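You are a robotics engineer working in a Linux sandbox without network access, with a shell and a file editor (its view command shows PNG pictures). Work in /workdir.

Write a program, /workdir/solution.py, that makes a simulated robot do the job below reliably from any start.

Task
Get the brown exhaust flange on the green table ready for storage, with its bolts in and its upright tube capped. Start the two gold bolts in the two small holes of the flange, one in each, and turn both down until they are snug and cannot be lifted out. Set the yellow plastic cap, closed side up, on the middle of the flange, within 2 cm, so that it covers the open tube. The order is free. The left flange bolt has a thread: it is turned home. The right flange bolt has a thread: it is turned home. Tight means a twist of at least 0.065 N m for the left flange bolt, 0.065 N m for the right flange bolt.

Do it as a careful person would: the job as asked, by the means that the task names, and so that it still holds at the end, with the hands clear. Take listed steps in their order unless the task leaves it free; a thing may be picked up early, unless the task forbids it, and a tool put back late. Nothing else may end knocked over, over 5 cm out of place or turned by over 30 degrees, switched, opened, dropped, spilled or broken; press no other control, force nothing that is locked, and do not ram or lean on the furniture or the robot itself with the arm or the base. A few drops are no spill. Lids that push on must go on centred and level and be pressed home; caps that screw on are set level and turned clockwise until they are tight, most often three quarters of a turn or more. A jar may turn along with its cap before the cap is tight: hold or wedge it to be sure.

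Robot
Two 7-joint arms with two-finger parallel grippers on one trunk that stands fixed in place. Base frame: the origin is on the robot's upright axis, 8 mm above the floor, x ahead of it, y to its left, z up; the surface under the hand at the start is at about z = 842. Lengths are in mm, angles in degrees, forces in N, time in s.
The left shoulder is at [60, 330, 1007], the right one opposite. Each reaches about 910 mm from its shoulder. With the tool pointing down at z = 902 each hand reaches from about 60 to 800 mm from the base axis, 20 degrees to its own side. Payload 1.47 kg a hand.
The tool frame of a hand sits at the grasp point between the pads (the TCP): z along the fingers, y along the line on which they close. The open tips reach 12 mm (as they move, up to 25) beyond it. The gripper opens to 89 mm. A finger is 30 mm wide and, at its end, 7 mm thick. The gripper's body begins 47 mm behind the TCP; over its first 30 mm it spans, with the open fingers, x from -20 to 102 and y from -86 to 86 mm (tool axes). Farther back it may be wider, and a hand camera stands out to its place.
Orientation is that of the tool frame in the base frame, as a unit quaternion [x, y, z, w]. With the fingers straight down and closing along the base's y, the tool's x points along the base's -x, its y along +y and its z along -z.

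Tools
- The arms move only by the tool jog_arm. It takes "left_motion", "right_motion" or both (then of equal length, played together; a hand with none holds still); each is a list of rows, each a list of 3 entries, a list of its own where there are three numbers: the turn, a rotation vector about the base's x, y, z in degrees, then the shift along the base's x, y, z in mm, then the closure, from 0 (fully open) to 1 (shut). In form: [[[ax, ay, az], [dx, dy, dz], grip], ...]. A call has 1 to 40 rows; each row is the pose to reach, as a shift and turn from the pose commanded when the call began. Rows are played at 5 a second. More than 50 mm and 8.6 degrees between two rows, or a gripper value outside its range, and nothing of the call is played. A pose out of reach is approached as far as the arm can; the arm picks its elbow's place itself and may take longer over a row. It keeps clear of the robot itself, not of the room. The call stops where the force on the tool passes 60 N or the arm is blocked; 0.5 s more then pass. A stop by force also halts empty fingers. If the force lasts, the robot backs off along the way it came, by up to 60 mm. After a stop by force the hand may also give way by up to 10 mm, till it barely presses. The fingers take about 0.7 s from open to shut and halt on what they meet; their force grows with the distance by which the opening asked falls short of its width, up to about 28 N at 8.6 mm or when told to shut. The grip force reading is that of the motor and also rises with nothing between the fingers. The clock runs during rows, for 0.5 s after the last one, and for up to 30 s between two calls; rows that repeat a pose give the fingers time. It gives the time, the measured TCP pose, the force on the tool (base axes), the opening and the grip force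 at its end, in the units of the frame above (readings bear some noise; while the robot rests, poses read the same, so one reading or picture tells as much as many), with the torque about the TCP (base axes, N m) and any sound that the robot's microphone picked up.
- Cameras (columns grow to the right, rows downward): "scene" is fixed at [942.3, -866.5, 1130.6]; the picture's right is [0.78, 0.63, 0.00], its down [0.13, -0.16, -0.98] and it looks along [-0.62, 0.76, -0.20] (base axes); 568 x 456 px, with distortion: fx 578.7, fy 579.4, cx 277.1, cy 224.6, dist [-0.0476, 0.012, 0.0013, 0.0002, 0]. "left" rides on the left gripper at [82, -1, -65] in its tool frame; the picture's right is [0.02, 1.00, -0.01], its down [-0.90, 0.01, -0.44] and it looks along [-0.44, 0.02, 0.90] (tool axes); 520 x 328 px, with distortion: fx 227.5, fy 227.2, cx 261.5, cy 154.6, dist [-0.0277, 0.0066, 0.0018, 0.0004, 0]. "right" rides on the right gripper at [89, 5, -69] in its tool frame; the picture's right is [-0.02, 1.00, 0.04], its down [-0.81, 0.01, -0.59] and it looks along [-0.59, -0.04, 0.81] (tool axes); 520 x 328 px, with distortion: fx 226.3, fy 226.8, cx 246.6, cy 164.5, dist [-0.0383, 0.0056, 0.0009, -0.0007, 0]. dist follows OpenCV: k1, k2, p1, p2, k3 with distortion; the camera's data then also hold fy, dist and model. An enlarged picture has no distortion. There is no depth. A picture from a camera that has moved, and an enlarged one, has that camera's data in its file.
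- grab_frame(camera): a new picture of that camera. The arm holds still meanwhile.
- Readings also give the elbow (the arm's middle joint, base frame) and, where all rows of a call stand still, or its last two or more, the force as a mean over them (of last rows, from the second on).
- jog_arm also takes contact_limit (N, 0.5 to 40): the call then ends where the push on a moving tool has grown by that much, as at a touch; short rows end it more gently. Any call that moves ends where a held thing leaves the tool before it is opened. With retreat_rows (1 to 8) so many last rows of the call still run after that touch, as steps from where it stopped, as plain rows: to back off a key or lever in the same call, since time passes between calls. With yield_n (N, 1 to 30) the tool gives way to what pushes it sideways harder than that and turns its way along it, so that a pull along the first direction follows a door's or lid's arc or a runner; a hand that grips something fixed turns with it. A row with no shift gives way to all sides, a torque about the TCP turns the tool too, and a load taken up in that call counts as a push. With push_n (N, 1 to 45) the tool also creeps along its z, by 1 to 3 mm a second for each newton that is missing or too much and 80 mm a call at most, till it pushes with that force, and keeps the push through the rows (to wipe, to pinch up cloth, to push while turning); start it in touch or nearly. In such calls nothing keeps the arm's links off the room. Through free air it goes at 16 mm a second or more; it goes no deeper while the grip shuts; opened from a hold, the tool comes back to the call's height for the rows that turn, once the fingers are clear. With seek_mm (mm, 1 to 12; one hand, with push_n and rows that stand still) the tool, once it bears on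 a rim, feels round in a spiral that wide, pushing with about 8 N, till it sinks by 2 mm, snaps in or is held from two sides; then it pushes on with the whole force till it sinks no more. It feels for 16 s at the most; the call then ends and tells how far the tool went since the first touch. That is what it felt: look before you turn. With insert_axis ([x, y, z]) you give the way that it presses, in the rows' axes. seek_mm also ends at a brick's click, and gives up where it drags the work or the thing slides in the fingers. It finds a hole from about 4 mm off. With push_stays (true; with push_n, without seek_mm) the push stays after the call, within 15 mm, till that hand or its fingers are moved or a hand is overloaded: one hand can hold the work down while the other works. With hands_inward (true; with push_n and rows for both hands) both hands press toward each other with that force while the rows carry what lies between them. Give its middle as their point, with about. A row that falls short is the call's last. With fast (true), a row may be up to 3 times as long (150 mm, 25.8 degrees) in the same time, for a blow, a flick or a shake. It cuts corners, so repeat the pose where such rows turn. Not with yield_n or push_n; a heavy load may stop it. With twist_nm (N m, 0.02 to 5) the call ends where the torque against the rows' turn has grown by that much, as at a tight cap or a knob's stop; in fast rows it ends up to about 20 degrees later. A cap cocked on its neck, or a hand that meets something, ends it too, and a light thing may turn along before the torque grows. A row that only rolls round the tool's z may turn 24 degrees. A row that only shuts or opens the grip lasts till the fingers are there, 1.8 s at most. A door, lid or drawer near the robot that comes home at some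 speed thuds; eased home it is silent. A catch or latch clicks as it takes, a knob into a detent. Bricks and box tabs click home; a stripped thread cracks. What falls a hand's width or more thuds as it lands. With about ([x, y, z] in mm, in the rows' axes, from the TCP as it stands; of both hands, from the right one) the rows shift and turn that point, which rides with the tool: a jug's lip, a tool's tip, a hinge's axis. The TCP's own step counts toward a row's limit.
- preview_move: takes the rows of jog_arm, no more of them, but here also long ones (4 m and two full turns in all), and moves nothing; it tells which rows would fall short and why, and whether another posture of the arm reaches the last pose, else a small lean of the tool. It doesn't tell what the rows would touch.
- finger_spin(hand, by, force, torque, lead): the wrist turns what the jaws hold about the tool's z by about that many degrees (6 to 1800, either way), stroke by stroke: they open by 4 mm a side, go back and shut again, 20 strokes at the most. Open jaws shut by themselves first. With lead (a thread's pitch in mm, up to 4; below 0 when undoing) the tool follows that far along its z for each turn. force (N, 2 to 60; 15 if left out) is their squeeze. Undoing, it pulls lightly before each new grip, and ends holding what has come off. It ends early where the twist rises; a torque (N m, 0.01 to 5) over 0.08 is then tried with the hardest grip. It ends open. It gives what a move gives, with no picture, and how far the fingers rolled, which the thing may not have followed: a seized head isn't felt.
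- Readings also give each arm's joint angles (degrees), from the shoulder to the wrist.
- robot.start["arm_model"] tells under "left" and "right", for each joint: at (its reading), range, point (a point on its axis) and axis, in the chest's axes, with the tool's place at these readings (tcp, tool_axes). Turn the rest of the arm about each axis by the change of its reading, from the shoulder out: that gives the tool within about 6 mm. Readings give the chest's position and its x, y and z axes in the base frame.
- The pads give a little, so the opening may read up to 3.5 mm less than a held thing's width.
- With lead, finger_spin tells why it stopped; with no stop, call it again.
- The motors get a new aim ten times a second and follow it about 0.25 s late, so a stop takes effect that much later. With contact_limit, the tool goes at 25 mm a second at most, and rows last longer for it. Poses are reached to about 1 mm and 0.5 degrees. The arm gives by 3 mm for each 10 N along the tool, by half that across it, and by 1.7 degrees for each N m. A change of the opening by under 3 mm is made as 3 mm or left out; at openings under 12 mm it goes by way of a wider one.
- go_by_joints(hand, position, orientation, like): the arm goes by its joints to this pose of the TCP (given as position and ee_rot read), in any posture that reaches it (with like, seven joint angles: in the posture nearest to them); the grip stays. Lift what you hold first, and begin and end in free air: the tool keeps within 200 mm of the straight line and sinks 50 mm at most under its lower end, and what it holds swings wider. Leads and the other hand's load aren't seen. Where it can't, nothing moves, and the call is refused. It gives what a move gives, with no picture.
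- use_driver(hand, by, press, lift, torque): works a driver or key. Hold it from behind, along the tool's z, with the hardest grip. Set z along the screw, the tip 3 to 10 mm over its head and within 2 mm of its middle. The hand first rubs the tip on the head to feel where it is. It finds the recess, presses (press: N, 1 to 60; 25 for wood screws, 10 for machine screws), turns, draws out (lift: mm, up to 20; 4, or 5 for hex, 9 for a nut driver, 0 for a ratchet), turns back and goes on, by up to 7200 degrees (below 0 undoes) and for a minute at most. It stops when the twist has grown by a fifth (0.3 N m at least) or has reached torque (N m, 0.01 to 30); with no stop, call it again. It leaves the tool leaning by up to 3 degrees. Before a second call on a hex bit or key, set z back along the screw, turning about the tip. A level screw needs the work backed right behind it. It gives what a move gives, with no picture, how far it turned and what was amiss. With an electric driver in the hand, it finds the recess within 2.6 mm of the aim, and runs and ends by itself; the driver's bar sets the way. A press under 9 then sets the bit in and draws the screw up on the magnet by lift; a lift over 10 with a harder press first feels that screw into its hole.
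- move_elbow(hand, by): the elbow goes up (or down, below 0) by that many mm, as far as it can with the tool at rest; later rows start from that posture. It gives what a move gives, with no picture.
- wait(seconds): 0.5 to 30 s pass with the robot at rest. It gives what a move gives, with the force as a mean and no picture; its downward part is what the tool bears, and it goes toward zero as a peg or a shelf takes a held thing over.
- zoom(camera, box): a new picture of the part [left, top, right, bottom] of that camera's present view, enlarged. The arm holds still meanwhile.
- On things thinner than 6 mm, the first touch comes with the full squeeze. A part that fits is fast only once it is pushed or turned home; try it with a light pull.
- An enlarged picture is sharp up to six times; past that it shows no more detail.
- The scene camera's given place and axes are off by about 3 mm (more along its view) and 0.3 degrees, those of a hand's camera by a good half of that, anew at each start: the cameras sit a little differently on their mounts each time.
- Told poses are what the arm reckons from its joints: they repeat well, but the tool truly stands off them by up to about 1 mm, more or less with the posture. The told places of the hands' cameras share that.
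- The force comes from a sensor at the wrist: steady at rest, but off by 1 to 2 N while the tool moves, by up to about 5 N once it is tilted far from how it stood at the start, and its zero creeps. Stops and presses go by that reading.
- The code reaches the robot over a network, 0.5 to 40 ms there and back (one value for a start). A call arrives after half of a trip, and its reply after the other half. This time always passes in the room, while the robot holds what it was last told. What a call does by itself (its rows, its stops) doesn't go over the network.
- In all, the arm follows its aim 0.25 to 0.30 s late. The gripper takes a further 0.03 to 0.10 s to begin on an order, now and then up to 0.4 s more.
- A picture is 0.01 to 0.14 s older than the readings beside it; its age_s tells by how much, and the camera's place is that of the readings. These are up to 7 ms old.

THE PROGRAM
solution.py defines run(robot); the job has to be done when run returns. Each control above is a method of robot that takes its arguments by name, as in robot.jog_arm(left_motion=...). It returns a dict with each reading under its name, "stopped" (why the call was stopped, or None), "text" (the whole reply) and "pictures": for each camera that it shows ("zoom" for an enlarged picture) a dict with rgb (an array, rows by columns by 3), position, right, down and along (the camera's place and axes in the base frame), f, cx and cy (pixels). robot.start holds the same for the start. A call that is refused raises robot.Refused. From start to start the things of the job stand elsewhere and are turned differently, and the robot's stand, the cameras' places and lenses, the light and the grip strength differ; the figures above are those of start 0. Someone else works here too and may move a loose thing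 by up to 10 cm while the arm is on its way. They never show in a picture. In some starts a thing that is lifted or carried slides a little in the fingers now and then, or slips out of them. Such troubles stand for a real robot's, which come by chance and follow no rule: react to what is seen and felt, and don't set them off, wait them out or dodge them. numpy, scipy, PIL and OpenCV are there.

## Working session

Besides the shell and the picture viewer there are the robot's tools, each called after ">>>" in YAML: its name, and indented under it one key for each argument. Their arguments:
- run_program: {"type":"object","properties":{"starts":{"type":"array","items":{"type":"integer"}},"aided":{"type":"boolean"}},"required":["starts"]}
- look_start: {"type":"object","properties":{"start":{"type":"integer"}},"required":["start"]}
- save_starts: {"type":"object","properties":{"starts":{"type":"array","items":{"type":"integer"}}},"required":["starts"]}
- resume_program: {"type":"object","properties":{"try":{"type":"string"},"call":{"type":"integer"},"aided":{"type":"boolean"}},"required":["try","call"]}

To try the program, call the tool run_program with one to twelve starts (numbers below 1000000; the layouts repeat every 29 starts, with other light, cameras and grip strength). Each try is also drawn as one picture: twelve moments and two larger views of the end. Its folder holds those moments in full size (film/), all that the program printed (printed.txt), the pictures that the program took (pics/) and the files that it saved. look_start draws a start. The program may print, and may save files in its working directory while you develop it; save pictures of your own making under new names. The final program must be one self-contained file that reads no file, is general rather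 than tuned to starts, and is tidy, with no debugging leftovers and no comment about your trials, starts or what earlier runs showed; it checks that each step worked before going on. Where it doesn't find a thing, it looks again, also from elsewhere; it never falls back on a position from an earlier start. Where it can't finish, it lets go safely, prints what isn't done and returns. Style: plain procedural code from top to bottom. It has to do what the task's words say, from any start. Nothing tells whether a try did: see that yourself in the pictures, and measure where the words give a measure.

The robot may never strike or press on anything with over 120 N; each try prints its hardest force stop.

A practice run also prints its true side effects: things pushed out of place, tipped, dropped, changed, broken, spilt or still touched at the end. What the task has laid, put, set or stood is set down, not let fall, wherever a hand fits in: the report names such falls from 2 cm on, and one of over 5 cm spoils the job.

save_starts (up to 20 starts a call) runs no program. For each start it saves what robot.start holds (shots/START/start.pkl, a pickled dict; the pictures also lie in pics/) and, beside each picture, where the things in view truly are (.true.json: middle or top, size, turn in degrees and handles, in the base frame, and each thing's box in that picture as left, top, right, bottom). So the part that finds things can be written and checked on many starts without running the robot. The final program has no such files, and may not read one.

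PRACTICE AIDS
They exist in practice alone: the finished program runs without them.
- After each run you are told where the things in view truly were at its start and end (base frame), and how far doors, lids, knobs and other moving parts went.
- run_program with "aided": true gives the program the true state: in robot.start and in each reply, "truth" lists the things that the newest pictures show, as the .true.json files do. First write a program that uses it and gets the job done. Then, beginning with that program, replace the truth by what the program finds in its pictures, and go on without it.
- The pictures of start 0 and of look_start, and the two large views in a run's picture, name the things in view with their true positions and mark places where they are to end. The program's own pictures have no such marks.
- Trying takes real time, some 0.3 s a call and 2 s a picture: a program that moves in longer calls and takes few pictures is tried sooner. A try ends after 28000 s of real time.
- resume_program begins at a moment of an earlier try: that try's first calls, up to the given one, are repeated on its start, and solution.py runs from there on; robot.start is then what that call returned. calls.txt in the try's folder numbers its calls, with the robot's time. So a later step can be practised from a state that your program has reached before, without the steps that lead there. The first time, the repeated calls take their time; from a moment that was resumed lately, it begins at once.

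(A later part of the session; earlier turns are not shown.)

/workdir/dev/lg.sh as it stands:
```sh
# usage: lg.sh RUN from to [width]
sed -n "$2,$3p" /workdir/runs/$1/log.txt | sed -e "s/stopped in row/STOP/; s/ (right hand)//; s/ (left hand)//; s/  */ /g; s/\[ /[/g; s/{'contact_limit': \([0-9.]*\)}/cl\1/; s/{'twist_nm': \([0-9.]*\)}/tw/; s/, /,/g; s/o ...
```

>>> run_program:
  starts: [7,8,21,29,30,31]
  aided: true

```text
start 7: the program ran to its end; ended at 473 s after 287 calls; force stops 0; side effects: none; picture: runs/021_start7/film.png
truly, at the start (base frame, mm): exhaust flange middle [573.0, 123.0, 876.0], turned 78.0 degrees; reservoir cap middle [768.0, -1.0, 856.0], turned 176.0 degrees; fourth spark plug middle [610.0, -159.0, 985.0], turned 90.0 degrees; third spark plug middle [610.0, -251.0, 985.0], turned 90.0 degrees; left flange bolt middle [513.0, -24.0, 864.0], turned -5.0 degrees; cylinder head middle [570.0, -297.0, 911.0], turned 90.0 degrees; second spark plug middle [610.0, -343.0, 985.0], turned 90.0 degrees; feeler gauge middle [628.0, 242.0, 854.0], turned 165.0 degrees
truly, at the end (base frame, mm): exhaust flange middle [575.0, 120.0, 876.0], turned 71.0 degrees; reservoir cap middle [575.0, 120.0, 911.0], turned 131.0 degrees; left flange bolt middle [556.0, 66.0, 869.0], turned 0.0 degrees; right flange bolt middle [594.0, 174.0, 869.0], turned -4.0 degrees; feeler gauge middle [628.0, 242.0, 854.0], turned 165.0 degrees; fourth spark plug middle [610.0, -159.0, 985.0], turned 90.0 degrees; connecting rod middle [766.0, 224.0, 859.0], turned 98.0 degrees; first spark plug middle [610.0, -435.0, 985.0], turned 90.0 degrees; second spark plug middle [610.0, -343.0, 985.0], turned 90.0 degrees; bearing shell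 middle [563.0, 418.0, 857.0], turned 105.0 degrees; third spark plug middle [610.0, -251.0, 985.0], turned 90.0 degrees; cylinder head middle [570.0, -297.0, 911.0], turned 90.0 degrees; m-ten bolt middle [863.0, -27.0, 866.0], turned 63.0 degrees; m-ten bolt middle [862.0, -74.0, 866.0], turned 37.0 degrees; m-ten bolt middle [921.0, -31.0, 866.0], turned 39.0 degrees; spanner middle [973.0, 148.0, 851.0], turned 142.0 degrees
done

start 8: the program ran to its end; ended at 464 s after 293 calls; force stops 0; side effects: none; picture: runs/021_start8/film.png
truly, at the start (base frame, mm): exhaust flange middle [516.0, 138.0, 873.0], turned -19.0 degrees; reservoir cap middle [765.0, 27.0, 853.0], turned 59.0 degrees; left flange bolt middle [522.0, 32.0, 861.0], turned 3.0 degrees; fourth spark plug middle [696.0, -95.0, 982.0], turned 76.0 degrees; third spark plug middle [674.0, -184.0, 982.0], turned 76.0 degrees; cylinder head middle [624.0, -219.0, 908.0], turned 76.0 degrees; bearing shell middle [484.0, 414.0, 855.0], turned 96.0 degrees; second spark plug middle [652.0, -273.0, 982.0], turned 76.0 degrees; feeler gauge middle [569.0, 298.0, 851.0], turned 148.0 degrees; first spark plug middle [630.0, -363.0, 982.0], turned 76.0 degrees; right flange bolt middle [688.0, 111.0, 861.0], turned 3.0 degrees
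truly, at the end (base frame, mm): exhaust flange middle [521.0, 141.0, 873.0], turned -24.0 degrees; reservoir cap middle [521.0, 141.0, 908.0], turned 119.0 degrees; left flange bolt middle [469.0, 165.0, 866.0], turned 131.0 degrees; right flange bolt middle [573.0, 117.0, 866.0], turned 62.0 degrees; feeler gauge middle [569.0, 298.0, 851.0], turned 148.0 degrees; fourth spark plug middle [696.0, -95.0, 982.0], turned 76.0 degrees; first spark plug middle [630.0, -363.0, 982.0], turned 76.0 degrees; bearing shell middle [484.0, 414.0, 855.0], turned 96.0 degrees; second spark plug middle [652.0, -273.0, 982.0], turned 76.0 degrees; connecting rod middle [757.0, 308.0, 856.0], turned 119.0 degrees; third spark plug middle [674.0, -184.0, 982.0], turned 76.0 degrees; cylinder head middle [624.0, -219.0, 908.0], turned 76.0 degrees; m-ten bolt middle [884.0, 84.0, 863.0], turned 39.0 degrees; m-ten bolt middle [889.0, 30.0, 863.0], turned 118.0 degrees
far bolt: the fingers missed the flats of the bolt
done

start 21: the program ran to its end; ended at 465 s after 291 calls; force stops 0; side effects: none; picture: runs/021_start21/film.png
truly, at the start (base frame, mm): exhaust flange middle [110.0, 697.0, 880.0], turned 147.0 degrees; reservoir cap middle [341.0, 723.0, 861.0], turned -78.0 degrees; feeler gauge middle [13.0, 780.0, 859.0], turned -133.0 degrees; connecting rod middle [169.0, 820.0, 864.0], turned 129.0 degrees; right flange bolt middle [255.0, 711.0, 868.0], turned 48.0 degrees; bearing shell middle [-114.0, 783.0, 863.0], turned 130.0 degrees; left flange bolt middle [194.0, 537.0, 868.0], turned 48.0 degrees; fourth spark plug middle [351.0, 581.0, 990.0], turned 148.0 degrees; spanner middle [258.0, 955.0, 856.0], turned 124.0 degrees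; m-ten bolt middle [405.0, 828.0, 871.0], turned 100.0 degrees; third spark plug middle [428.0, 532.0, 990.0], turned 148.0 degrees; shop rag middle [11.0, 1085.0, 854.0], its own corners [[149.0, 1127.0, 854.0], [-25.0, 1221.0, 854.0], [-120.0, 1047.0, 854.0], [53.0, 953.0, 854.0]], 100% lying open
truly, at the end (base frame, mm): exhaust flange middle [104.0, 693.0, 880.0], turned 148.0 degrees; reservoir cap middle [104.0, 693.0, 916.0], turned -33.0 degrees; left flange bolt middle [152.0, 662.0, 874.0], turned 15.0 degrees; right flange bolt middle [56.0, 723.0, 874.0], turned 123.0 degrees; feeler gauge middle [13.0, 780.0, 859.0], turned -133.0 degrees; connecting rod middle [169.0, 820.0, 864.0], turned 129.0 degrees; fourth spark plug middle [351.0, 581.0, 990.0], turned 148.0 degrees; bearing shell middle [-114.0, 783.0, 863.0], turned 130.0 degrees; third spark plug middle [428.0, 532.0, 990.0], turned 148.0 degrees; spanner middle [258.0, 955.0, 856.0], turned 124.0 degrees; m-ten bolt middle [405.0, 828.0, 871.0], turned 100.0 degrees; m-ten bolt middle [456.0, 796.0, 871.0], turned 122.0 degrees; m-ten bolt middle [444.0, 851.0, 871.0], turned 168.0 degrees; cylinder head middle [446.0, 473.0, 915.0], turned 148.0 degrees
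done

start 29: the program ran to its end; ended at 432 s after 275 calls; force stops 0; side effects: none; picture: runs/021_start29/film.png
truly, at the start (base frame, mm): exhaust flange middle [533.0, -207.0, 869.0], turned -64.0 degrees; reservoir cap middle [638.0, -404.0, 850.0], turned 90.0 degrees; third spark plug middle [387.0, -521.0, 979.0], turned 23.0 degrees; fourth spark plug middle [471.0, -485.0, 979.0], turned 23.0 degrees; second spark plug middle [303.0, -558.0, 979.0], turned 23.0 degrees; cylinder head middle [329.0, -503.0, 904.0], turned 23.0 degrees; first spark plug middle [218.0, -594.0, 979.0], turned 23.0 degrees; left flange bolt middle [468.0, -251.0, 857.0], turned -48.0 degrees; right flange bolt middle [634.0, -329.0, 857.0], turned -48.0 degrees
truly, at the end (base frame, mm): exhaust flange middle [536.0, -208.0, 869.0], turned -68.0 degrees; reservoir cap middle [536.0, -207.0, 905.0], turned 105.0 degrees; left flange bolt middle [514.0, -155.0, 863.0], turned -42.0 degrees; right flange bolt middle [557.0, -261.0, 863.0], turned -41.0 degrees; fourth spark plug middle [471.0, -485.0, 979.0], turned 23.0 degrees; feeler gauge middle [764.0, -174.0, 847.0], turned 100.0 degrees; connecting rod middle [823.0, -282.0, 853.0], turned 20.0 degrees; third spark plug middle [387.0, -521.0, 979.0], turned 23.0 degrees; bearing shell middle [763.0, 32.0, 851.0], turned -65.0 degrees; cylinder head middle [329.0, -503.0, 904.0], turned 23.0 degrees; m-ten bolt middle [722.0, -507.0, 860.0], turned 67.0 degrees; m-ten bolt middle [685.0, -527.0, 860.0], turned 25.0 degrees; second spark plug middle [303.0, -558.0, 979.0], turned 23.0 degrees; spanner middle [887.0, -374.0, 845.0], turned 36.0 degrees; m-ten bolt middle [774.0, -530.0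, 860.0], turned 15.0 degrees; m-ten bolt middle [724.0, -565.0, 860.0], turned 58.0 degrees
done

start 30: the program ran to its end; ended at 431 s after 262 calls; force stops 0; side effects: none; picture: runs/021_start30/film.png
truly, at the start (base frame, mm): exhaust flange middle [641.0, -59.0, 881.0], turned 22.0 degrees; reservoir cap middle [606.0, -434.0, 862.0], turned -115.0 degrees; third spark plug middle [444.0, -417.0, 991.0], turned 46.0 degrees; fourth spark plug middle [508.0, -351.0, 991.0], turned 46.0 degrees; second spark plug middle [380.0, -483.0, 991.0], turned 46.0 degrees; cylinder head middle [384.0, -422.0, 916.0], turned 46.0 degrees; left flange bolt middle [509.0, -165.0, 869.0], turned -41.0 degrees; first spark plug middle [316.0, -549.0, 991.0], turned 46.0 degrees
truly, at the end (base frame, mm): exhaust flange middle [630.0, -65.0, 881.0], turned 22.0 degrees; reservoir cap middle [631.0, -65.0, 917.0], turned -25.0 degrees; left flange bolt middle [578.0, -87.0, 875.0], turned -34.0 degrees; right flange bolt middle [683.0, -43.0, 875.0], turned -26.0 degrees; feeler gauge middle [744.0, 1.0, 859.0], turned -28.0 degrees; fourth spark plug middle [508.0, -351.0, 991.0], turned 46.0 degrees; bearing shell middle [824.0, 97.0, 863.0], turned -132.0 degrees; connecting rod middle [868.0, -223.0, 865.0], turned 51.0 degrees; third spark plug middle [444.0, -417.0, 991.0], turned 46.0 degrees; m-ten bolt middle [804.0, -374.0, 872.0], turned 20.0 degrees; m-ten bolt middle [753.0, -413.0, 872.0], turned 22.0 degrees; m-ten bolt middle [825.0, -420.0, 872.0], turned 89.0 degrees
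done

start 31: the program ran to its end; ended at 434 s after 258 calls; force stops 0; side effects: none; picture: runs/021_start31/film.png
truly, at the start (base frame, mm): exhaust flange middle [600.0, -226.0, 869.0], turned -116.0 degrees; reservoir cap middle [645.0, -461.0, 850.0], turned -75.0 degrees; third spark plug middle [455.0, -568.0, 979.0], turned 38.0 degrees; second spark plug middle [382.0, -624.0, 979.0], turned 38.0 degrees; fourth spark plug middle [528.0, -512.0, 979.0], turned 38.0 degrees; cylinder head middle [394.0, -564.0, 904.0], turned 38.0 degrees; first spark plug middle [309.0, -680.0, 979.0], turned 38.0 degrees; bolt dish middle [603.0, -642.0, 851.0], turned 33.0 degrees; left flange bolt middle [457.0, -286.0, 857.0], turned -45.0 degrees; right flange bolt middle [627.0, -357.0, 857.0], turned -45.0 degrees; m-ten bolt middle [688.0, -543.0, 860.0], turned 49.0 degrees; m-ten bolt middle [728.0, -516.0, 860.0], turned 49.0 degrees; m-ten bolt middle [732.0, -598.0, 860.0], turned 69.0 degrees; bucket tappet middle [536.0, -835.0, 857.0], turned 54.0 degrees; tappet tray middle [458.0, -868.0, 852.0], turned 57.0 degrees; m-ten bolt middle [763.0, -546.0, 860.0], turned 17.0 degrees
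truly, at the end (base frame, mm): exhaust flange middle [604.0, -222.0, 869.0], turned -121.0 degrees; reservoir cap middle [604.0, -223.0, 905.0], turned -75.0 degrees; left flange bolt middle [575.0, -271.0, 863.0], turned -43.0 degrees; right flange bolt middle [634.0, -173.0, 863.0], turned -55.0 degrees; feeler gauge middle [692.0, -141.0, 847.0], turned 77.0 degrees; fourth spark plug middle [528.0, -512.0, 979.0], turned 38.0 degrees; connecting rod middle [831.0, -344.0, 853.0], turned 62.0 degrees; bearing shell middle [732.0, 10.0, 851.0], turned 42.0 degrees; m-ten bolt middle [728.0, -516.0, 860.0], turned 49.0 degrees; third spark plug middle [455.0, -568.0, 979.0], turned 38.0 degrees; m-ten bolt middle [688.0, -543.0, 860.0], turned 49.0 degrees; m-ten bolt middle [763.0, -546.0, 860.0], turned 17.0 degrees; cylinder head middle [394.0, -564.0, 904.0], turned 38.0 degrees; m-ten bolt middle [732.0, -598.0, 860.0], turned 69.0 degrees
done
```

```bash
cd /workdir; n=$(grep -n "! fit_bolt" runs/021_start8/log.txt | head -1 | cut -d: -f1); sh dev/lg.sh 021_start8 $((n-24)) $((n+12)) 140
```

```text
95 143.1 l9 tw [569.7 118.6 905.6 -242.7 -0.4] F [0.6,0.0,0.2] Mz 0.02 w 16.8 
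96 144.1 l1 [569.7 118.5 905.6 -242.5 -0.3] F [0.0,-0.1,0.1] Mz 0.02 w 24.8 
97 146.6 l10 [569.5 118.9 905.2 -62.5 -0.2] F [-0.3,-0.1,-0.1] Mz 0.02 w 24.8 
98 147.5 l1 [569.5 118.9 906.1 -62.5 -0.2] F [0.1,0.2,0.1] Mz 0.01 w 17.2 
99 150.7 l9 tw [569.3 119. 905.4 -242.5 -0.1] F [-0.9,-0.8,0.6] Mz 0.03 w 17.2 
100 151.6 l1 [569.3 119. 905.4 -242.5 -0.1] F [0.0,0.0,0.0] Mz 0.02 w 24.8 
101 154.1 l10 [569.5 118.8 904.5 -62.6 -0.3] F [0.0,-0.1,0.3] Mz 0.02 w 24.8 
102 155.1 l1 [569.6 119. 905.2 -62.6 -0.3] F [-0.6,0.2,0.4] Mz 0.02 w 17.2 
103 157.8 l9 tw [570. 119. 904.7 -242.5 -0.3] F [1.0,0.3,0.3] Mz 0.02 w 17.2 
104 158.8 l1 [570.1 119. 904.8 -242.5 -0.3] F [0.3,0.2,0.3] Mz 0.02 w 24.8 
105 161.3 l10 [570.2 119. 904.2 -62.3 -0.3] F [0.1,0.0,0.0] Mz 0.02 w 24.8 
106 162.2 l1 [570.2 119. 904.2 -62.3 -0.3] F [0.1,-0.1,0.1] Mz 0.02 w 17.2 
107 164.6 l9 tw [569.2 119. 903.5 -242.7 -0.4] F [-1.3,-0.8,0.1] Mz 0.03 w 17.2 
108 165.5 l1 [569.4 119.1 903.6 -242.7 -0.4] F [0.0,0.0,-0.1] Mz 0.01 w 25.3 
109 168.1 l10 [569.7 119.3 903.7 -62.5 -0.4] F [-0.1,-0.1,0.1] Mz 0.02 w 25.3 
110 169.0 l1 [569.4 118.9 903.9 -62.5 -0.4] F [-0.4,-0.5,0.2] Mz 0.01 w 17.2 
111 171.3 l9 tw [570.3 118.9 903.1 -242.6 -0.3] F [1.5,0.3,0.1] Mz 0.01 w 17.2 
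112 172.5 l1 [570. 118.6 903.2 -242.7 -0.3] F [0.2,0.0,0.1] Mz 0.02 w 24.8 
113 175.0 l10 [569.3 119.3 902.5 -62.7 -0.3] F [0.1,0.1,-0.2] Mz 0.01 w 24.8 
114 175.9 l1 [569.3 118.9 903.4 -62.7 -0.4] F [0.8,-0.1,0.3] Mz 0.02 w 17.2 
115 178.8 l9 tw [569.3 119. 902.6 -242.4 -0.4] F [0.2,0.0,0.0] Mz 0.01 w 17.2 
116 179.7 l1 [569.3 119. 902.6 -242.5 -0.4] F [0.1,0.0,0.0] Mz 0.0 w 24.8 
117 182.2 l10 [569.6 119.1 902.2 -62.5 0. ] F [0.4,-0.1,-0.1] Mz 0.01 w 24.8 
118 183.2 l1 [569.5 118.8 902.2 -62.5 -0.4] F [-1.0,0.1,0.1] Mz 0.03 w 19.1 
! fit_bolt RuntimeError('the fingers missed the flats of the bolt')
119 184.1 l1 [569.8 118.8 902.4 -62.5 -0.4] F [0.1,0.0,-0.1] Mz 0.02 w 27.1 
120 185.4 l3 [569.9 119.2 940.7 -62.5 -0.4] F [0.4,0.1,0.2] Mz 0.02 w 27.1 
121 186.9 wai l1 {'seconds': 1} [569.8 119.1 940.4 -62.5 -0.4] F [0.3,0.2,0.2] Mz 0.02 w 27.1 
122 189.7 l10 [569.6 118.6 940.5 -140.2 -0.3] F [0.1,-0.3,0.2] Mz 0.03 w 23.9 
123 192.0 l9 [570.3 119.7 934.2 -202.5 0.2] F [0.2,-0.1,-0.1] Mz 0.02 w 23.9 
124 zoom exhau[515,142,873]y-21t0 right[568,122,871]y140t0
> see_flange = 6.74 <[514.9 142.3 845.4] y158.8 t0.1> sup 0.82
125 192.9 l1 [567.8 121.4 934.4 -202.5 0.2] F [0.1,-0.1,0.1] Mz 0.02 w 23.9 
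126 zoom 
> see_flange = 0.36 <[515. 142.5 845.4] y158.7 t0.1> sup 0.83
127 zoom 
> see_bolt_in_hole -1 = <[567.9 121.8 855.9] y20.1 t0.0> sup 0.84
```

>>> run_program:
  starts: [32,33,34,35,36,37,38,39]
  aided: true

```text
start 32: the program ran to its end; ended at 471 s after 297 calls; force stops 0; side effects: none; picture: runs/022_start32/film.png
truly, at the start (base frame, mm): exhaust flange middle [622.0, -197.0, 871.0], turned 163.0 degrees; reservoir cap middle [693.0, -459.0, 851.0], turned 17.0 degrees; fourth spark plug middle [469.0, -477.0, 980.0], turned 36.0 degrees; third spark plug middle [395.0, -531.0, 980.0], turned 36.0 degrees; second spark plug middle [321.0, -586.0, 980.0], turned 36.0 degrees; cylinder head middle [334.0, -526.0, 906.0], turned 36.0 degrees; first spark plug middle [247.0, -640.0, 980.0], turned 36.0 degrees; left flange bolt middle [481.0, -255.0, 859.0], turned -48.0 degrees; right flange bolt middle [646.0, -335.0, 859.0], turned -48.0 degrees; bolt dish middle [622.0, -624.0, 852.0], turned 81.0 degrees; m-ten bolt middle [716.0, -539.0, 861.0], turned 52.0 degrees
truly, at the end (base frame, mm): exhaust flange middle [630.0, -196.0, 871.0], turned 159.0 degrees; reservoir cap middle [630.0, -196.0, 906.0], turned 48.0 degrees; left flange bolt middle [577.0, -176.0, 864.0], turned -45.0 degrees; right flange bolt middle [683.0, -216.0, 864.0], turned -22.0 degrees; connecting rod middle [778.0, -307.0, 854.0], turned 27.0 degrees; feeler gauge middle [824.0, -162.0, 849.0], turned 56.0 degrees; bearing shell middle [760.0, 25.0, 853.0], turned 85.0 degrees; fourth spark plug middle [469.0, -477.0, 980.0], turned 36.0 degrees; m-ten bolt middle [746.0, -503.0, 861.0], turned 69.0 degrees; m-ten bolt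 middle [716.0, -539.0, 861.0], turned 52.0 degrees; third spark plug middle [395.0, -531.0, 980.0], turned 36.0 degrees; m-ten bolt middle [777.0, -548.0, 861.0], turned 19.0 degrees; spanner middle [917.0, -442.0, 847.0], turned 21.0 degrees; m-ten bolt middle [735.0, -586.0, 861.0], turned 45.0 degrees
cap: the cap is no longer where it was
done

start 33: the program ran to its end; ended at 503 s after 319 calls; force stops 0; side effects: none; picture: runs/022_start33/film.png
truly, at the start (base frame, mm): exhaust flange middle [391.0, -445.0, 868.0], turned -154.0 degrees; reservoir cap middle [261.0, -747.0, 849.0], turned -80.0 degrees; fourth spark plug middle [189.0, -576.0, 978.0], turned 22.0 degrees; left flange bolt middle [266.0, -459.0, 856.0], turned -85.0 degrees; right flange bolt middle [352.0, -621.0, 856.0], turned -85.0 degrees; third spark plug middle [104.0, -610.0, 978.0], turned 22.0 degrees; feeler gauge middle [621.0, -587.0, 846.0], turned 74.0 degrees; connecting rod middle [544.0, -694.0, 852.0], turned -24.0 degrees; bearing shell middle [665.0, -398.0, 851.0], turned 48.0 degrees; cylinder head middle [46.0, -590.0, 903.0], turned 22.0 degrees; second spark plug middle [18.0, -645.0, 978.0], turned 22.0 degrees; m-ten bolt middle [338.0, -809.0, 859.0], turned -51.0 degrees
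truly, at the end (base frame, mm): exhaust flange middle [394.0, -444.0, 868.0], turned -157.0 degrees; reservoir cap middle [394.0, -445.0, 904.0], turned -4.0 degrees; left flange bolt middle [446.0, -422.0, 862.0], turned -41.0 degrees; right flange bolt middle [341.0, -467.0, 862.0], turned -67.0 degrees; fourth spark plug middle [189.0, -576.0, 978.0], turned 22.0 degrees; feeler gauge middle [621.0, -587.0, 846.0], turned 74.0 degrees; bearing shell middle [665.0, -398.0, 851.0], turned 48.0 degrees; third spark plug middle [104.0, -610.0, 978.0], turned 22.0 degrees; connecting rod middle [544.0, -694.0, 852.0], turned -24.0 degrees; cylinder head middle [46.0, -590.0, 903.0], turned 22.0 degrees; m-ten bolt middle [338.0, -809.0, 859.0], turned -51.0 degrees; m-ten bolt middle [283.0, -807.0, 859.0], turned -25.0 degrees; second spark plug middle [18.0, -645.0, 978.0], turned 22.0 degrees
near bolt: the bolt's collar is not down on the plate
done

start 34: the program ran to its end; ended at 562 s after 345 calls; force stops 0; side effects: none; picture: runs/022_start34/film.png
truly, at the start (base frame, mm): exhaust flange middle [702.0, -109.0, 876.0], turned -36.0 degrees; reservoir cap middle [613.0, -186.0, 857.0], turned -23.0 degrees; second spark plug middle [445.0, -495.0, 986.0], turned 23.0 degrees; first spark plug middle [360.0, -532.0, 986.0], turned 23.0 degrees; third spark plug middle [529.0, -459.0, 986.0], turned 23.0 degrees; cylinder head middle [471.0, -440.0, 911.0], turned 23.0 degrees; left flange bolt middle [543.0, -205.0, 864.0], turned -43.0 degrees; fourth spark plug middle [614.0, -423.0, 986.0], turned 23.0 degrees
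truly, at the end (base frame, mm): exhaust flange middle [684.0, -106.0, 876.0], turned -42.0 degrees; reservoir cap middle [685.0, -106.0, 912.0], turned -95.0 degrees; left flange bolt middle [642.0, -68.0, 870.0], turned -36.0 degrees; right flange bolt middle [726.0, -144.0, 870.0], turned -39.0 degrees; bearing shell middle [767.0, 47.0, 858.0], turned 45.0 degrees; feeler gauge middle [859.0, -77.0, 854.0], turned 98.0 degrees; connecting rod middle [850.0, -269.0, 860.0], turned 93.0 degrees; fourth spark plug middle [614.0, -423.0, 986.0], turned 23.0 degrees; third spark plug middle [529.0, -459.0, 986.0], turned 23.0 degrees; m-ten bolt middle [820.0, -434.0, 867.0], turned 71.0 degrees; cylinder head middle [471.0, -440.0, 911.0], turned 23.0 degrees; m-ten bolt middle [796.0, -472.0, 867.0], turned 14.0 degrees; spanner middle [983.0, -347.0, 852.0], turned -115.0 degrees
done

start 35: the program ran to its end; ended at 426 s after 243 calls; force stops 0; side effects: none; picture: runs/022_start35/film.png
truly, at the start (base frame, mm): exhaust flange middle [662.0, -122.0, 877.0], turned -116.0 degrees; reservoir cap middle [689.0, -421.0, 858.0], turned 36.0 degrees; fourth spark plug middle [524.0, -443.0, 987.0], turned 34.0 degrees; third spark plug middle [448.0, -495.0, 987.0], turned 34.0 degrees; left flange bolt middle [507.0, -225.0, 865.0], turned -45.0 degrees; cylinder head middle [387.0, -488.0, 912.0], turned 34.0 degrees; second spark plug middle [372.0, -547.0, 987.0], turned 34.0 degrees; right flange bolt middle [676.0, -297.0, 865.0], turned -45.0 degrees
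truly, at the end (base frame, mm): exhaust flange middle [668.0, -120.0, 877.0], turned -124.0 degrees; reservoir cap middle [668.0, -119.0, 913.0], turned 70.0 degrees; right flange bolt middle [700.0, -72.0, 871.0], turned -60.0 degrees; left flange bolt middle [636.0, -167.0, 871.0], turned -47.0 degrees; bearing shell middle [762.0, 28.0, 859.0], turned 49.0 degrees; feeler gauge middle [839.0, -66.0, 855.0], turned 154.0 degrees; connecting rod middle [803.0, -264.0, 861.0], turned 32.0 degrees; fourth spark plug middle [524.0, -443.0, 987.0], turned 34.0 degrees; m-ten bolt middle [777.0, -455.0, 868.0], turned 101.0 degrees; m-ten bolt middle [751.0, -499.0, 868.0], turned 45.0 degrees; third spark plug middle [448.0, -495.0, 987.0], turned 34.0 degrees
done

start 36: the program ran to its end; ended at 432 s after 255 calls; force stops 0; side effects: none; picture: runs/022_start36/film.png
truly, at the start (base frame, mm): exhaust flange middle [573.0, 123.0, 876.0], turned 78.0 degrees; reservoir cap middle [768.0, -1.0, 856.0], turned 176.0 degrees; fourth spark plug middle [610.0, -159.0, 985.0], turned 90.0 degrees; left flange bolt middle [513.0, -24.0, 864.0], turned -5.0 degrees; third spark plug middle [610.0, -251.0, 985.0], turned 90.0 degrees; cylinder head middle [570.0, -297.0, 911.0], turned 90.0 degrees; second spark plug middle [610.0, -343.0, 985.0], turned 90.0 degrees; right flange bolt middle [689.0, 31.0, 864.0], turned -5.0 degrees; feeler gauge middle [628.0, 242.0, 854.0], turned 165.0 degrees; first spark plug middle [610.0, -435.0, 985.0], turned 90.0 degrees; bearing shell middle [563.0, 418.0, 857.0], turned 105.0 degrees
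truly, at the end (base frame, mm): exhaust flange middle [573.0, 121.0, 876.0], turned 76.0 degrees; reservoir cap middle [573.0, 122.0, 911.0], turned -169.0 degrees; right flange bolt middle [587.0, 176.0, 869.0], turned 1.0 degrees; left flange bolt middle [559.0, 66.0, 869.0], turned 5.0 degrees; feeler gauge middle [628.0, 242.0, 854.0], turned 165.0 degrees; first spark plug middle [610.0, -435.0, 985.0], turned 90.0 degrees; second spark plug middle [610.0, -343.0, 985.0], turned 90.0 degrees; fourth spark plug middle [610.0, -159.0, 985.0], turned 90.0 degrees; connecting rod middle [766.0, 224.0, 859.0], turned 98.0 degrees; cylinder head middle [570.0, -297.0, 911.0], turned 90.0 degrees; third spark plug middle [610.0, -251.0, 985.0], turned 90.0 degrees; m-ten bolt middle [863.0, -27.0, 866.0], turned 63.0 degrees; m-ten bolt middle [862.0, -74.0, 866.0], turned 37.0 degrees; m-ten bolt middle [921.0, -31.0, 866.0], turned 39.0 degrees; spanner middle [973.0, 148.0, 851.0], turned 142.0 degrees
done

start 37: the program ran to its end; ended at 531 s after 338 calls; force stops 0; side effects: none; picture: runs/022_start37/film.png
truly, at the start (base frame, mm): exhaust flange middle [516.0, 138.0, 873.0], turned -19.0 degrees; reservoir cap middle [765.0, 27.0, 853.0], turned 59.0 degrees; left flange bolt middle [522.0, 32.0, 861.0], turned 3.0 degrees; third spark plug middle [674.0, -184.0, 982.0], turned 76.0 degrees; fourth spark plug middle [696.0, -94.0, 982.0], turned 76.0 degrees; cylinder head middle [624.0, -219.0, 908.0], turned 76.0 degrees; second spark plug middle [652.0, -273.0, 982.0], turned 76.0 degrees; feeler gauge middle [569.0, 298.0, 851.0], turned 148.0 degrees; first spark plug middle [631.0, -363.0, 982.0], turned 76.0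 degrees; bearing shell middle [484.0, 414.0, 855.0], turned 96.0 degrees
truly, at the end (base frame, mm): exhaust flange middle [532.0, 137.0, 873.0], turned -36.0 degrees; reservoir cap middle [532.0, 136.0, 908.0], turned 119.0 degrees; left flange bolt middle [486.0, 170.0, 866.0], turned 128.0 degrees; right flange bolt middle [578.0, 103.0, 866.0], turned 50.0 degrees; feeler gauge middle [569.0, 298.0, 851.0], turned 148.0 degrees; fourth spark plug middle [696.0, -94.0, 982.0], turned 76.0 degrees; first spark plug middle [631.0, -363.0, 982.0], turned 76.0 degrees; bearing shell middle [484.0, 414.0, 855.0], turned 96.0 degrees; connecting rod middle [757.0, 308.0, 856.0], turned 119.0 degrees; second spark plug middle [652.0, -273.0, 982.0], turned 76.0 degrees; third spark plug middle [674.0, -184.0, 982.0], turned 76.0 degrees; cylinder head middle [624.0, -219.0, 908.0], turned 76.0 degrees; m-ten bolt middle [884.0, 85.0, 863.0], turned 39.0 degrees; m-ten bolt middle [889.0, 30.0, 863.0], turned 118.0 degrees
far bolt: the fingers missed the flats of the bolt
done

start 38: the program ran to its end; ended at 445 s after 259 calls; force stops 0; side effects: none; picture: runs/022_start38/film.png
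truly, at the start (base frame, mm): exhaust flange middle [691.0, -181.0, 875.0], turned 56.0 degrees; reservoir cap middle [749.0, -361.0, 855.0], turned 155.0 degrees; fourth spark plug middle [557.0, -410.0, 984.0], turned 48.0 degrees; third spark plug middle [496.0, -478.0, 984.0], turned 48.0 degrees; left flange bolt middle [538.0, -220.0, 863.0], turned -39.0 degrees; second spark plug middle [434.0, -547.0, 984.0], turned 48.0 degrees; cylinder head middle [435.0, -486.0, 910.0], turned 48.0 degrees; first spark plug middle [373.0, -616.0, 984.0], turned 48.0 degrees
truly, at the end (base frame, mm): exhaust flange middle [690.0, -180.0, 875.0], turned 54.0 degrees; reservoir cap middle [690.0, -180.0, 910.0], turned 170.0 degrees; left flange bolt middle [657.0, -226.0, 868.0], turned -40.0 degrees; right flange bolt middle [724.0, -134.0, 868.0], turned -61.0 degrees; connecting rod middle [837.0, -230.0, 858.0], turned 96.0 degrees; fourth spark plug middle [557.0, -410.0, 984.0], turned 48.0 degrees; feeler gauge middle [836.0, 17.0, 853.0], turned 74.0 degrees; m-ten bolt middle [824.0, -419.0, 865.0], turned 80.0 degrees; m-ten bolt middle [793.0, -462.0, 865.0], turned 41.0 degrees; third spark plug middle [496.0, -478.0, 984.0], turned 48.0 degrees; m-ten bolt middle [885.0, -452.0, 865.0], turned 69.0 degrees; spanner middle [1012.0, -268.0, 850.0], turned 102.0 degrees; bearing shell middle [809.0, 138.0, 857.0], turned 19.0 degrees; m-ten bolt middle [846.0, -486.0, 865.0], turned 40.0 degrees; cylinder head middle [435.0, -486.0, 910.0], turned 48.0 degrees; bolt dish middle [717.0, -564.0, 856.0], turned 43.0 degrees
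done

start 39: the program ran to its end; ended at 439 s after 276 calls; force stops 0; side effects: none; picture: runs/022_start39/film.png
truly, at the start (base frame, mm): exhaust flange middle [615.0, -214.0, 872.0], turned -1.0 degrees; reservoir cap middle [706.0, -443.0, 852.0], turned -99.0 degrees; third spark plug middle [438.0, -500.0, 981.0], turned 24.0 degrees; second spark plug middle [354.0, -538.0, 981.0], turned 24.0 degrees; fourth spark plug middle [522.0, -463.0, 981.0], turned 24.0 degrees; first spark plug middle [270.0, -576.0, 981.0], turned 24.0 degrees; cylinder head middle [380.0, -483.0, 907.0], turned 24.0 degrees; left flange bolt middle [496.0, -271.0, 860.0], turned -50.0 degrees; bolt dish middle [627.0, -649.0, 853.0], turned 17.0 degrees; tappet tray middle [397.0, -789.0, 855.0], turned 24.0 degrees; bucket tappet middle [479.0, -803.0, 859.0], turned 22.0 degrees; right flange bolt middle [660.0, -355.0, 860.0], turned -50.0 degrees; bearing shell middle [788.0, 9.0, 854.0], turned 76.0 degrees; bucket tappet middle [436.0, -825.0, 859.0], turned 25.0 degrees; m-ten bolt middle [715.0, -553.0, 862.0], turned 13.0 degrees; bucket tappet middle [390.0, -843.0, 859.0], turned 24.0 degrees
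truly, at the end (base frame, mm): exhaust flange middle [616.0, -214.0, 872.0], turned -3.0 degrees; reservoir cap middle [615.0, -214.0, 907.0], turned -86.0 degrees; right flange bolt middle [673.0, -216.0, 865.0], turned -6.0 degrees; left flange bolt middle [559.0, -211.0, 865.0], turned -58.0 degrees; fourth spark plug middle [522.0, -463.0, 981.0], turned 24.0 degrees; connecting rod middle [797.0, -310.0, 855.0], turned 54.0 degrees; feeler gauge middle [857.0, -167.0, 849.0], turned 126.0 degrees; bearing shell middle [788.0, 9.0, 854.0], turned 76.0 degrees; third spark plug middle [438.0, -500.0, 981.0], turned 24.0 degrees; m-ten bolt middle [742.0, -518.0, 862.0], turned 94.0 degrees; cylinder head middle [380.0, -483.0, 907.0], turned 24.0 degrees; m-ten bolt middle [715.0, -553.0, 862.0], turned 13.0 degrees; second spark plug middle [354.0, -538.0, 981.0], turned 24.0 degrees; m-ten bolt middle [774.0, -559.0, 862.0], turned 15.0 degrees; spanner middle [920.0, -457.0, 848.0], turned -115.0 degrees
done
```

```bash
cd /workdir; grep -n "see_flange\|final_stroke\|! \|catch_thr" runs/022_start37/log.txt | sed 's/  */ /g' | cut -c1-90; echo; grep -n "see_bolt_in\|final_stroke\|! " runs/022_start33/log.txt | sed 's/  */ /g' | cut -c1-100
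```

```text
35:> see_flange = 0.64 <[516.2 138.4 845.1] y161.0 t0.0> sup 0.87
57:> see_flange = 0.66 <[516.1 137.8 845.8] y161.0 t0.0> sup 0.87
71:> catch_thread -1 = True 
75:> see_flange = 0.98 <[516.9 137.6 845.8] y160.4 t0.0> sup 0.41
150:! fit_bolt RuntimeError('the fingers missed the flats of the bolt')
157:> see_flange = 16.08 <[522.8 142.6 845.8] y151.7 t0.0> sup 0.85
160:> see_flange = 0.68 <[523.1 143.2 845.8] y151.7 t0.0> sup 0.81
179:> final_stroke 140 0.02 = False 
183:> see_flange = 1.97 <[523.9 141.5 845.8] y151.6 t0.0> sup 0.42
204:> final_stroke 140 0.01 = True 
208:> see_flange = 6.27 <[528.3 142.8 845.8] y149.5 t0.0> sup 0.85
230:> see_flange = 0.40 <[528.2 142.6 845.8] y149.7 t0.0> sup 0.88
244:> catch_thread 1 = True 
248:> see_flange = 1.41 <[526.9 142.5 845.8] y149.4 t0.0> sup 0.47
300:> final_stroke 25 0.01 = False 
304:> see_flange = 0.90 <[527.4 141.9 845.8] y149.2 t0.0> sup 0.45
329:> final_stroke 25 0.02 = False 
333:> see_flange = 4.43 <[531.5 140.5 845.8] y148.4 t0.0> sup 0.89
349:> final_stroke 25 0.02 = True 
353:> see_flange = 8.05 <[531.4 136.9 845.8] y143.6 t0.0> sup 0.84
386:> see_flange = 0.69 <[531.7 136.4 845.8] y143.8 t0.0> sup 0.85
396:> see_flange = 0.70 <[532.3 136.6 845.8] y143.7 t0.0> sup 0.81

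124:> see_bolt_in_hole 1 = <[ 442.5 -420.4 860.8] y12.2 t0.0> sup 0.95
173:> final_stroke 25 0.00 = False 
178:> see_bolt_in_hole 1 = <[ 442.5 -420.3 847.2] y11.6 t0.0> sup 0.69
196:> final_stroke 25 0.00 = True 
203:> see_bolt_in_hole 1 = <[ 445. -421.4 846.8] y20.3 t0.0> sup 0.92
243:> see_bolt_in_hole -1 = <[ 340.6 -467.1 861.4] y53.6 t0.0> sup 0.91
319:> final_stroke 80 -0.01 = True 
325:> see_bolt_in_hole -1 = <[ 341.6 -466.5 847.4] y53.7 t0.0> sup 0.96
326:! fit_bolt RuntimeError("the bolt's collar is not down on the plate")
333:> see_bolt_in_hole -1 = <[ 341.4 -466.9 847.1] y-6.1 t0.0> sup 0.95
344:> final_stroke 80 -0.01 = True 
350:> see_bolt_in_hole -1 = <[ 341.4 -466.6 847.1] y-6.7 t0.0> sup 0.89
```

```bash
cd /workdir; sh dev/lg.sh 022_start37 76 150 110 | awk 'NR<8 || /tw/ || /w 1[0-9]\./' | cut -c1-100; grep -n "feel_height\|measure_flange" runs/022_start33/log.txt | sed 's/  */ /g' | cut -c1-160
```

```text
59 zoom 
> see_bolt_in_hole -1 = <[570.4 119. 865.7] y57.6 t0.0> sup 0.92
60 89.1 l1 cl5 [570.1 119.6 910.9 -242.7 -0.3] F [-0.2,0.5,0.3] Mz 0.0 w 24.8 
61 89.8 l1 [570.7 118.8 912. -242.7 0.2] F [-0.2,-0.1,0.2] Mz 0.0 w 24.8 
62 92.4 l10 [570.7 118.3 911.6 -62.3 0. ] F [-0.1,-0.3,0.4] Mz 0.0 w 24.8 
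63 93.3 l1 [570.6 118.2 911.7 -62.3 0. ] F [-0.3,-0.4,0.1] Mz 0.01 w 16.8 
64 96.1 l9 tw [570.7 118.3 910.9 -242.8 0. ] F [0.4,-0.2,0.4] Mz -0.01 w 16.8 
67 100.6 l1 [570.7 118.1 911.1 -62.7 0.1] F [0.1,-0.2,-0.3] Mz 0.01 w 16.8 
68 103.3 l9 tw [570.5 118.3 910.4 -242.5 -0. ] F [-0.7,-0.7,0.5] Mz 0.01 w 16.8 
71 107.8 l1 [571.1 118.1 910.3 -62.7 -0.1] F [-0.2,-0.1,0.0] Mz 0.01 w 16.8 
72 110.5 l9 tw [570.8 118.2 909.6 -242.7 -0. ] F [0.1,-0.2,0.2] Mz 0.01 w 16.8 
75 115.0 l1 [570.2 118.4 909.7 -62.3 -0.1] F [-0.3,-0.1,0.6] Mz 0.01 w 16.8 
76 117.4 l9 tw [570.9 118.6 909.2 -242.7 0. ] F [-0.4,-0.4,0.4] Mz 0.0 w 16.8 
79 121.8 l1 [570.6 118.5 909.1 -62.5 -0.1] F [-0.7,-0.2,0.4] Mz 0.01 w 16.8 
80 124.3 l9 tw [570.6 118. 908.3 -242.7 -0. ] F [-0.2,0.6,0.1] Mz 0.0 w 16.8 
83 128.8 l1 [570.7 118.7 908.3 -62.7 0. ] F [0.1,-0.3,0.3] Mz 0.01 w 16.8 
84 131.7 l9 tw [570.2 118.5 907.4 -242.4 -0. ] F [-0.9,-1.5,0.9] Mz 0.01 w 16.8 
87 136.1 l1 [570.6 118.5 907.9 -62.7 -0.1] F [0.1,-0.5,0.0] Mz 0.0 w 17.2 
88 138.9 l9 tw [570.6 118.1 907.1 -242.5 -0. ] F [1.0,0.2,0.3] Mz 0.02 w 17.2 
91 143.3 l1 [570.4 118.2 906.9 -62.4 -0.1] F [0.6,-0.4,0.3] Mz 0.01 w 18.1 
92 146.1 l9 tw [570.4 118.3 906.1 -242.5 -0.1] F [-0.8,-0.3,0.5] Mz 0.02 w 18.1 
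95 150.6 l1 [570.6 118.8 906.4 -62.4 0.1] F [-0.7,-0.2,0.2] Mz 0.01 w 18.3 
96 154.5 l9 tw [571.1 118.8 905.7 -242.5 0.1] F [-0.5,-1.3,2.1] Mz 0.01 w 18.3 
99 159.8 l1 [571. 118.2 904.9 -62.4 -0.1] F [0.2,-0.4,0.3] Mz 0.01 w 18.1 
100 162.9 l9 tw [570.8 118.5 904. -242.8 0. ] F [-0.4,-0.6,0.3] Mz 0.02 w 18.1 
103 167.4 l1 [570. 118.4 903.9 -62.5 0.1] F [0.6,-0.3,0.2] Mz 0.02 w 18.1 
104 169.8 l9 tw [570.6 117.7 903.1 -242.8 0.1] F [-0.8,-0.3,0.5] Mz 0.0 w 18.1 
107 174.2 l1 [570.4 118.5 903.5 -62.5 0. ] F [-0.1,-0.1,0.3] Mz 0.02 w 18.1 
108 176.6 l9 tw [570.8 118.6 902.7 -242.5 0. ] F [-0.5,-0.9,0.2] Mz 0.02 w 18.1 
111 181.1 l1 [570.7 118.6 902.9 -62.5 0.1] F [0.8,-0.4,0.4] Mz 0.02 w 18.1 
112 183.6 l9 tw [570.7 117.7 902.2 -242.4 0.1] F [0.1,-0.7,0.5] Mz 0.02 w 18.1 
115 188.1 l1 [570.6 118. 902. -62.3 -0.1] F [0.5,-0.5,0.5] Mz 0.02 w 18.3 
116 190.5 l9 tw [570.8 118.3 901.3 -242.9 0.1] F [-0.1,-0.5,0.5] Mz 0.02 w 18.3 
119 195.0 l1 [571.2 118.4 901.1 -62.7 0.2] F [-0.2,-0.1,0.0] Mz 0.01 w 18.3 
120 197.9 l9 tw [570.7 117.8 900.3 -242.8 0.2] F [1.3,-1.0,0.5] Mz 0.02 w 18.3 
123 202.3 l1 [570.4 118.6 900.6 -62.7 0. ] F [0.2,-0.3,0.6] Mz 0.02 w 18.3 
124 205.5 l9 tw [570.4 118.9 899.9 -242.5 0.1] F [-0.2,-0.2,0.2] Mz 0.03 w 18.3 
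127 209.9 l1 [570.7 118.1 899.5 -62.3 0.1] F [0.4,-0.1,0.1] Mz 0.02 w 18.3 
128 212.7 l9 tw [570.7 118.5 898.8 -242.8 0.1] F [1.2,-0.3,0.3] Mz 0.01 w 18.3 
131 217.2 l1 [570.8 118.6 899.2 -62.9 -0.2] F [0.9,0.0,0.5] Mz 0.02 w 19.6 
31:> measure_flange [6] = True <[ 392.2 -445.2 839.2] y25.7 t0.1> sup 0.84 me [1.16, -1.07, 1.42, -0.04, 0.11, 0.1] sc 1.0022 table 839.2
40:> feel_height = None <[ 392. -445.1 840.8] y25.7 t0.1> sup 0.93 me [1.18, -0.16, 0.03, -0.04, 0.11, 0.1] sc 1.0022 table 840.8
```

```bash
cd /workdir; sh dev/lg.sh 022_start37 186 208 110 | cut -c1-110;  sh dev/lg.sh 022_start37 312 353 110 | grep -v zoom | cut -c1-110
```

```text
160 254.5 l1 cl5 [573.4 114.6 898.4 -242.7 -0.4] F [0.5,-0.5,0.5] Mz 0.01 w 24.8 
161 257.1 l10 [573.3 115. 898. -62.3 -0.4] F [0.0,-0.2,0.4] Mz 0.01 w 24.8 
162 258.0 l1 [573.3 115. 898. -62.3 -0.4] F [0.1,-0.3,0.5] Mz 0.02 w 16.8 
163 259.6 l5 {'push_n': 10} [574.3 114.8 897.9 -62.3 -0.5] F [-2.3,0.5,10.1] Mz 0.02 w 16.8 
164 263.4 l23 {'push_n': 10,'twist_nm': 0.04} [575.2 114.5 897.6 -165.1 -0.1] F [0.1,0.2,1.4] Mz -0.02 w 16.8 
165 265.0 l5 {'push_n': 25} [579. 113.2 897.1 -165.4 0.6] F [-3.1,1.1,24.1] Mz 0.04 w 16.8 
166 266.1 l3 [579.1 113.2 897.1 -167.7 0.4] F [-4.8,1.3,24.4] Mz 0.07 w 16.8 
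167 267.3 l3 [579.3 113.2 897.1 -170. 0.5] F [-4.8,1.1,24.3] Mz 0.05 w 16.8 
168 268.4 l3 [579.3 113.2 897. -172.4 0.5] F [-4.6,1.3,24.2] Mz 0.09 w 17.2 
169 269.6 l3 [579.3 113.2 897. -174.7 0.5] F [-4.6,1.2,24.4] Mz 0.1 w 17.2 
170 270.8 l3 [579.3 113.3 897. -177.1 0.5] F [-5.2,1.0,24.6] Mz 0.1 w 17.2 
171 271.9 l3 [579.4 113.1 897. -179.4 0.6] F [-4.4,0.9,24.4] Mz 0.1 w 16.8 
172 273.1 l3 [579.4 113.2 896.9 -182. 0.6] F [-4.7,1.0,24.0] Mz 0.1 w 16.8 
173 274.2 l3 [579.8 112.7 897. -184.1 0.8] F [-2.4,0.4,23.4] Mz 0.23 w 17.2 
174 275.2 l2 [579.5 112.7 897. -184.4 0.7] F [2.5,-1.6,12.4] Mz 0.1 w 17.2 
175 276.1 l2 [578.4 113.2 897. -184.5 0.6] F [2.6,-1.5,8.9] Mz 0.02 w 17.2 
176 277.1 l2 [577.9 113.4 897. -184.6 0.5] F [2.4,-1.2,4.9] Mz -0.01 w 17.2 
177 278.0 l2 [576.8 113.8 897.1 -184.6 0.3] F [1.9,-0.6,4.1] Mz -0.02 w 17.2 
> final_stroke 140 0.01 = True 
178 279.0 l1 [575.2 114.9 893.8 -184.6 -0.1] F [0.2,0.4,0.3] Mz 0.01 w 24.8 
179 280.1 l3 [575.3 114.4 935.9 -184.6 -0.1] F [-0.3,0.1,0.8] Mz 0.02 w 24.8 
180 zoom exhau[528,142,873]y-30t0 right[577,114,866]y56t0
> see_flange = 6.27 <[528.3 142.8 845.8] y149.5 t0.0> sup 0.85
267 446.1 l1 [479. 171.2 898.3 -55.7 0.1] F [0.4,-0.1,0.4] Mz 0.02 w 16.8 
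268 447.7 l5 {'push_n': 10} [480.1 170.6 898.2 -55.7 0.1] F [-2.6,0.7,10.8] Mz 0.01 w 16.8 
269 454.3 l38 {'push_n': 10,'twist_nm': 0.04} [480.5 171. 897.4 -206.2 0.6] F [-0.2,0.5,1.1] Mz -0.02 w 16.8 [
270 455.9 l5 {'push_n': 25} [485.1 169.5 897.2 -206.3 1.4] F [-3.2,0.9,24.5] Mz -0.03 w 16.8 
271 457.1 l3 [485.1 169.5 897.2 -208.2 1.3] F [-3.8,0.8,26.1] Mz 0.06 w 16.8 
272 458.2 l3 [485.1 169.5 897.2 -210.8 1.5] F [-3.6,0.8,25.9] Mz 0.08 w 16.8 
273 459.4 l3 [485.1 169.6 897.2 -213.4 1.5] F [-3.6,0.9,26.2] Mz 0.09 w 16.8 
274 460.5 l3 [485.1 169.6 897.1 -215.9 1.6] F [-2.7,0.1,23.8] Mz 0.07 w 16.8 
275 461.7 l3 [485. 169.6 897.1 -217.8 1.6] F [-2.1,1.9,24.0] Mz 0.08 w 16.8 
276 462.8 l3 [485. 169.7 897.1 -220.5 1.6] F [-2.4,1.6,24.3] Mz 0.09 w 16.8 
277 464.0 l3 [485. 169.7 897.1 -222.8 1.6] F [-2.4,1.7,24.1] Mz 0.1 w 17.2 
278 465.1 l3 [485.1 169.7 897. -225.2 1.6] F [-2.3,1.8,24.0] Mz 0.11 w 17.2 
279 466.3 l3 [485.1 169.7 897. -227.5 1.6] F [-2.0,1.4,24.1] Mz 0.11 w 17.2 
280 467.2 l2 [484.8 169.8 897. -227.5 1.6] F [3.6,-1.0,11.2] Mz 0.09 w 17.2 
281 468.2 l2 [483.7 170. 897. -227.6 1.4] F [2.9,-0.9,7.0] Mz 0.08 w 17.2 
282 469.2 l2 [483. 170.7 897.1 -227.6 1.3] F [2.0,-1.3,4.7] Mz 0.05 w 16.8 
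283 470.1 l2 [482.2 170.7 897.1 -227.6 1.2] F [2.3,-1.2,3.5] Mz 0.04 w 16.8 
> final_stroke 25 0.02 = False 
284 471.1 l1 [481.3 171.2 895.1 -227.6 0.7] F [0.0,-0.1,0.8] Mz 0.02 w 24.8 
> search_flange [527.4 141.9 845.8] 180 (845.77) = (<[533.4 138.9 845.8] y150.0 t0.0>,0.46) 
> see_flange = 4.43 <[531.5 140.5 845.8] y148.4 t0.0> sup 0.89
> see_bolt_in_hole 1 = <[483. 170.5 850.9] y12.9 t0.0> sup 0.80
287 472.4 l1 cl5 [482. 170.3 897.3 -227.6 -0.5] F [0.1,-0.2,0.9] Mz 0.02 w 24.8 
288 473.1 l1 [483. 170.4 897.4 -227.6 0. ] F [0.0,-0.1,0.7] Mz 0.02 w 24.8 
289 475.7 l10 [483.7 170.2 896.7 -47.2 0.4] F [0.0,-0.3,0.3] Mz 0.02 w 24.8 
290 476.6 l1 [483.7 170.2 896.7 -47.3 0.4] F [-0.1,-0.2,0.4] Mz 0.01 w 16.8 
291 478.2 l5 {'push_n': 10} [484.5 169.7 896.7 -47.3 0.3] F [-3.1,1.2,11.2] Mz 0.0 w 16.8 
292 479.0 l39 {'push_n': 10,'twist_nm': 0.04} [484.6 169.5 896.6 -48.6 0.2] F [0.0,-0.4,0.7] Mz -0.07 w 17.2 [
293 480.6 l5 {'push_n': 25} [488.9 168.1 896.5 -48.5 -0.4] F [-3.6,0.8,24.5] Mz -0.03 w 17.2 
294 481.7 l3 [488.9 168.1 896.5 -50.7 -0.6] F [-3.9,0.2,24.0] Mz 0.11 w 17.2 
295 482.9 l3 [489.8 168.2 896.5 -52.6 -0.6] F [-1.5,-0.2,22.7] Mz 0.2 w 17.2 
296 483.8 l2 [488.7 168.8 896.5 -52.8 -0.5] F [3.1,-1.1,10.9] Mz 0.08 w 17.2 
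297 484.8 l2 [488.2 169. 896.5 -52.8 -0.5] F [2.9,-0.6,6.5] Mz 0.07 w 17.2 
298 485.7 l2 [486.4 169.8 896.5 -52.9 -0.4] F [2.0,-1.3,4.3] Mz 0.06 w 17.2 
299 486.7 l2 [486. 169.8 896.4 -52.8 -0.2] F [2.6,-0.1,3.7] Mz 0.1 w 17.2 
> final_stroke 25 0.02 = True 
300 487.6 l1 [485.1 170.4 894.4 -53.3 0.3] F [0.0,-0.5,0.9] Mz 0.01 w 24.8 
301 488.8 l3 [485.2 170.2 936.6 -53.2 -0.1] F [-0.2,-0.4,0.5] Mz 0.01 w 24.8 
> see_flange = 8.05 <[531.4 136.9 845.8] y143.6 t0.0> sup 0.84
```

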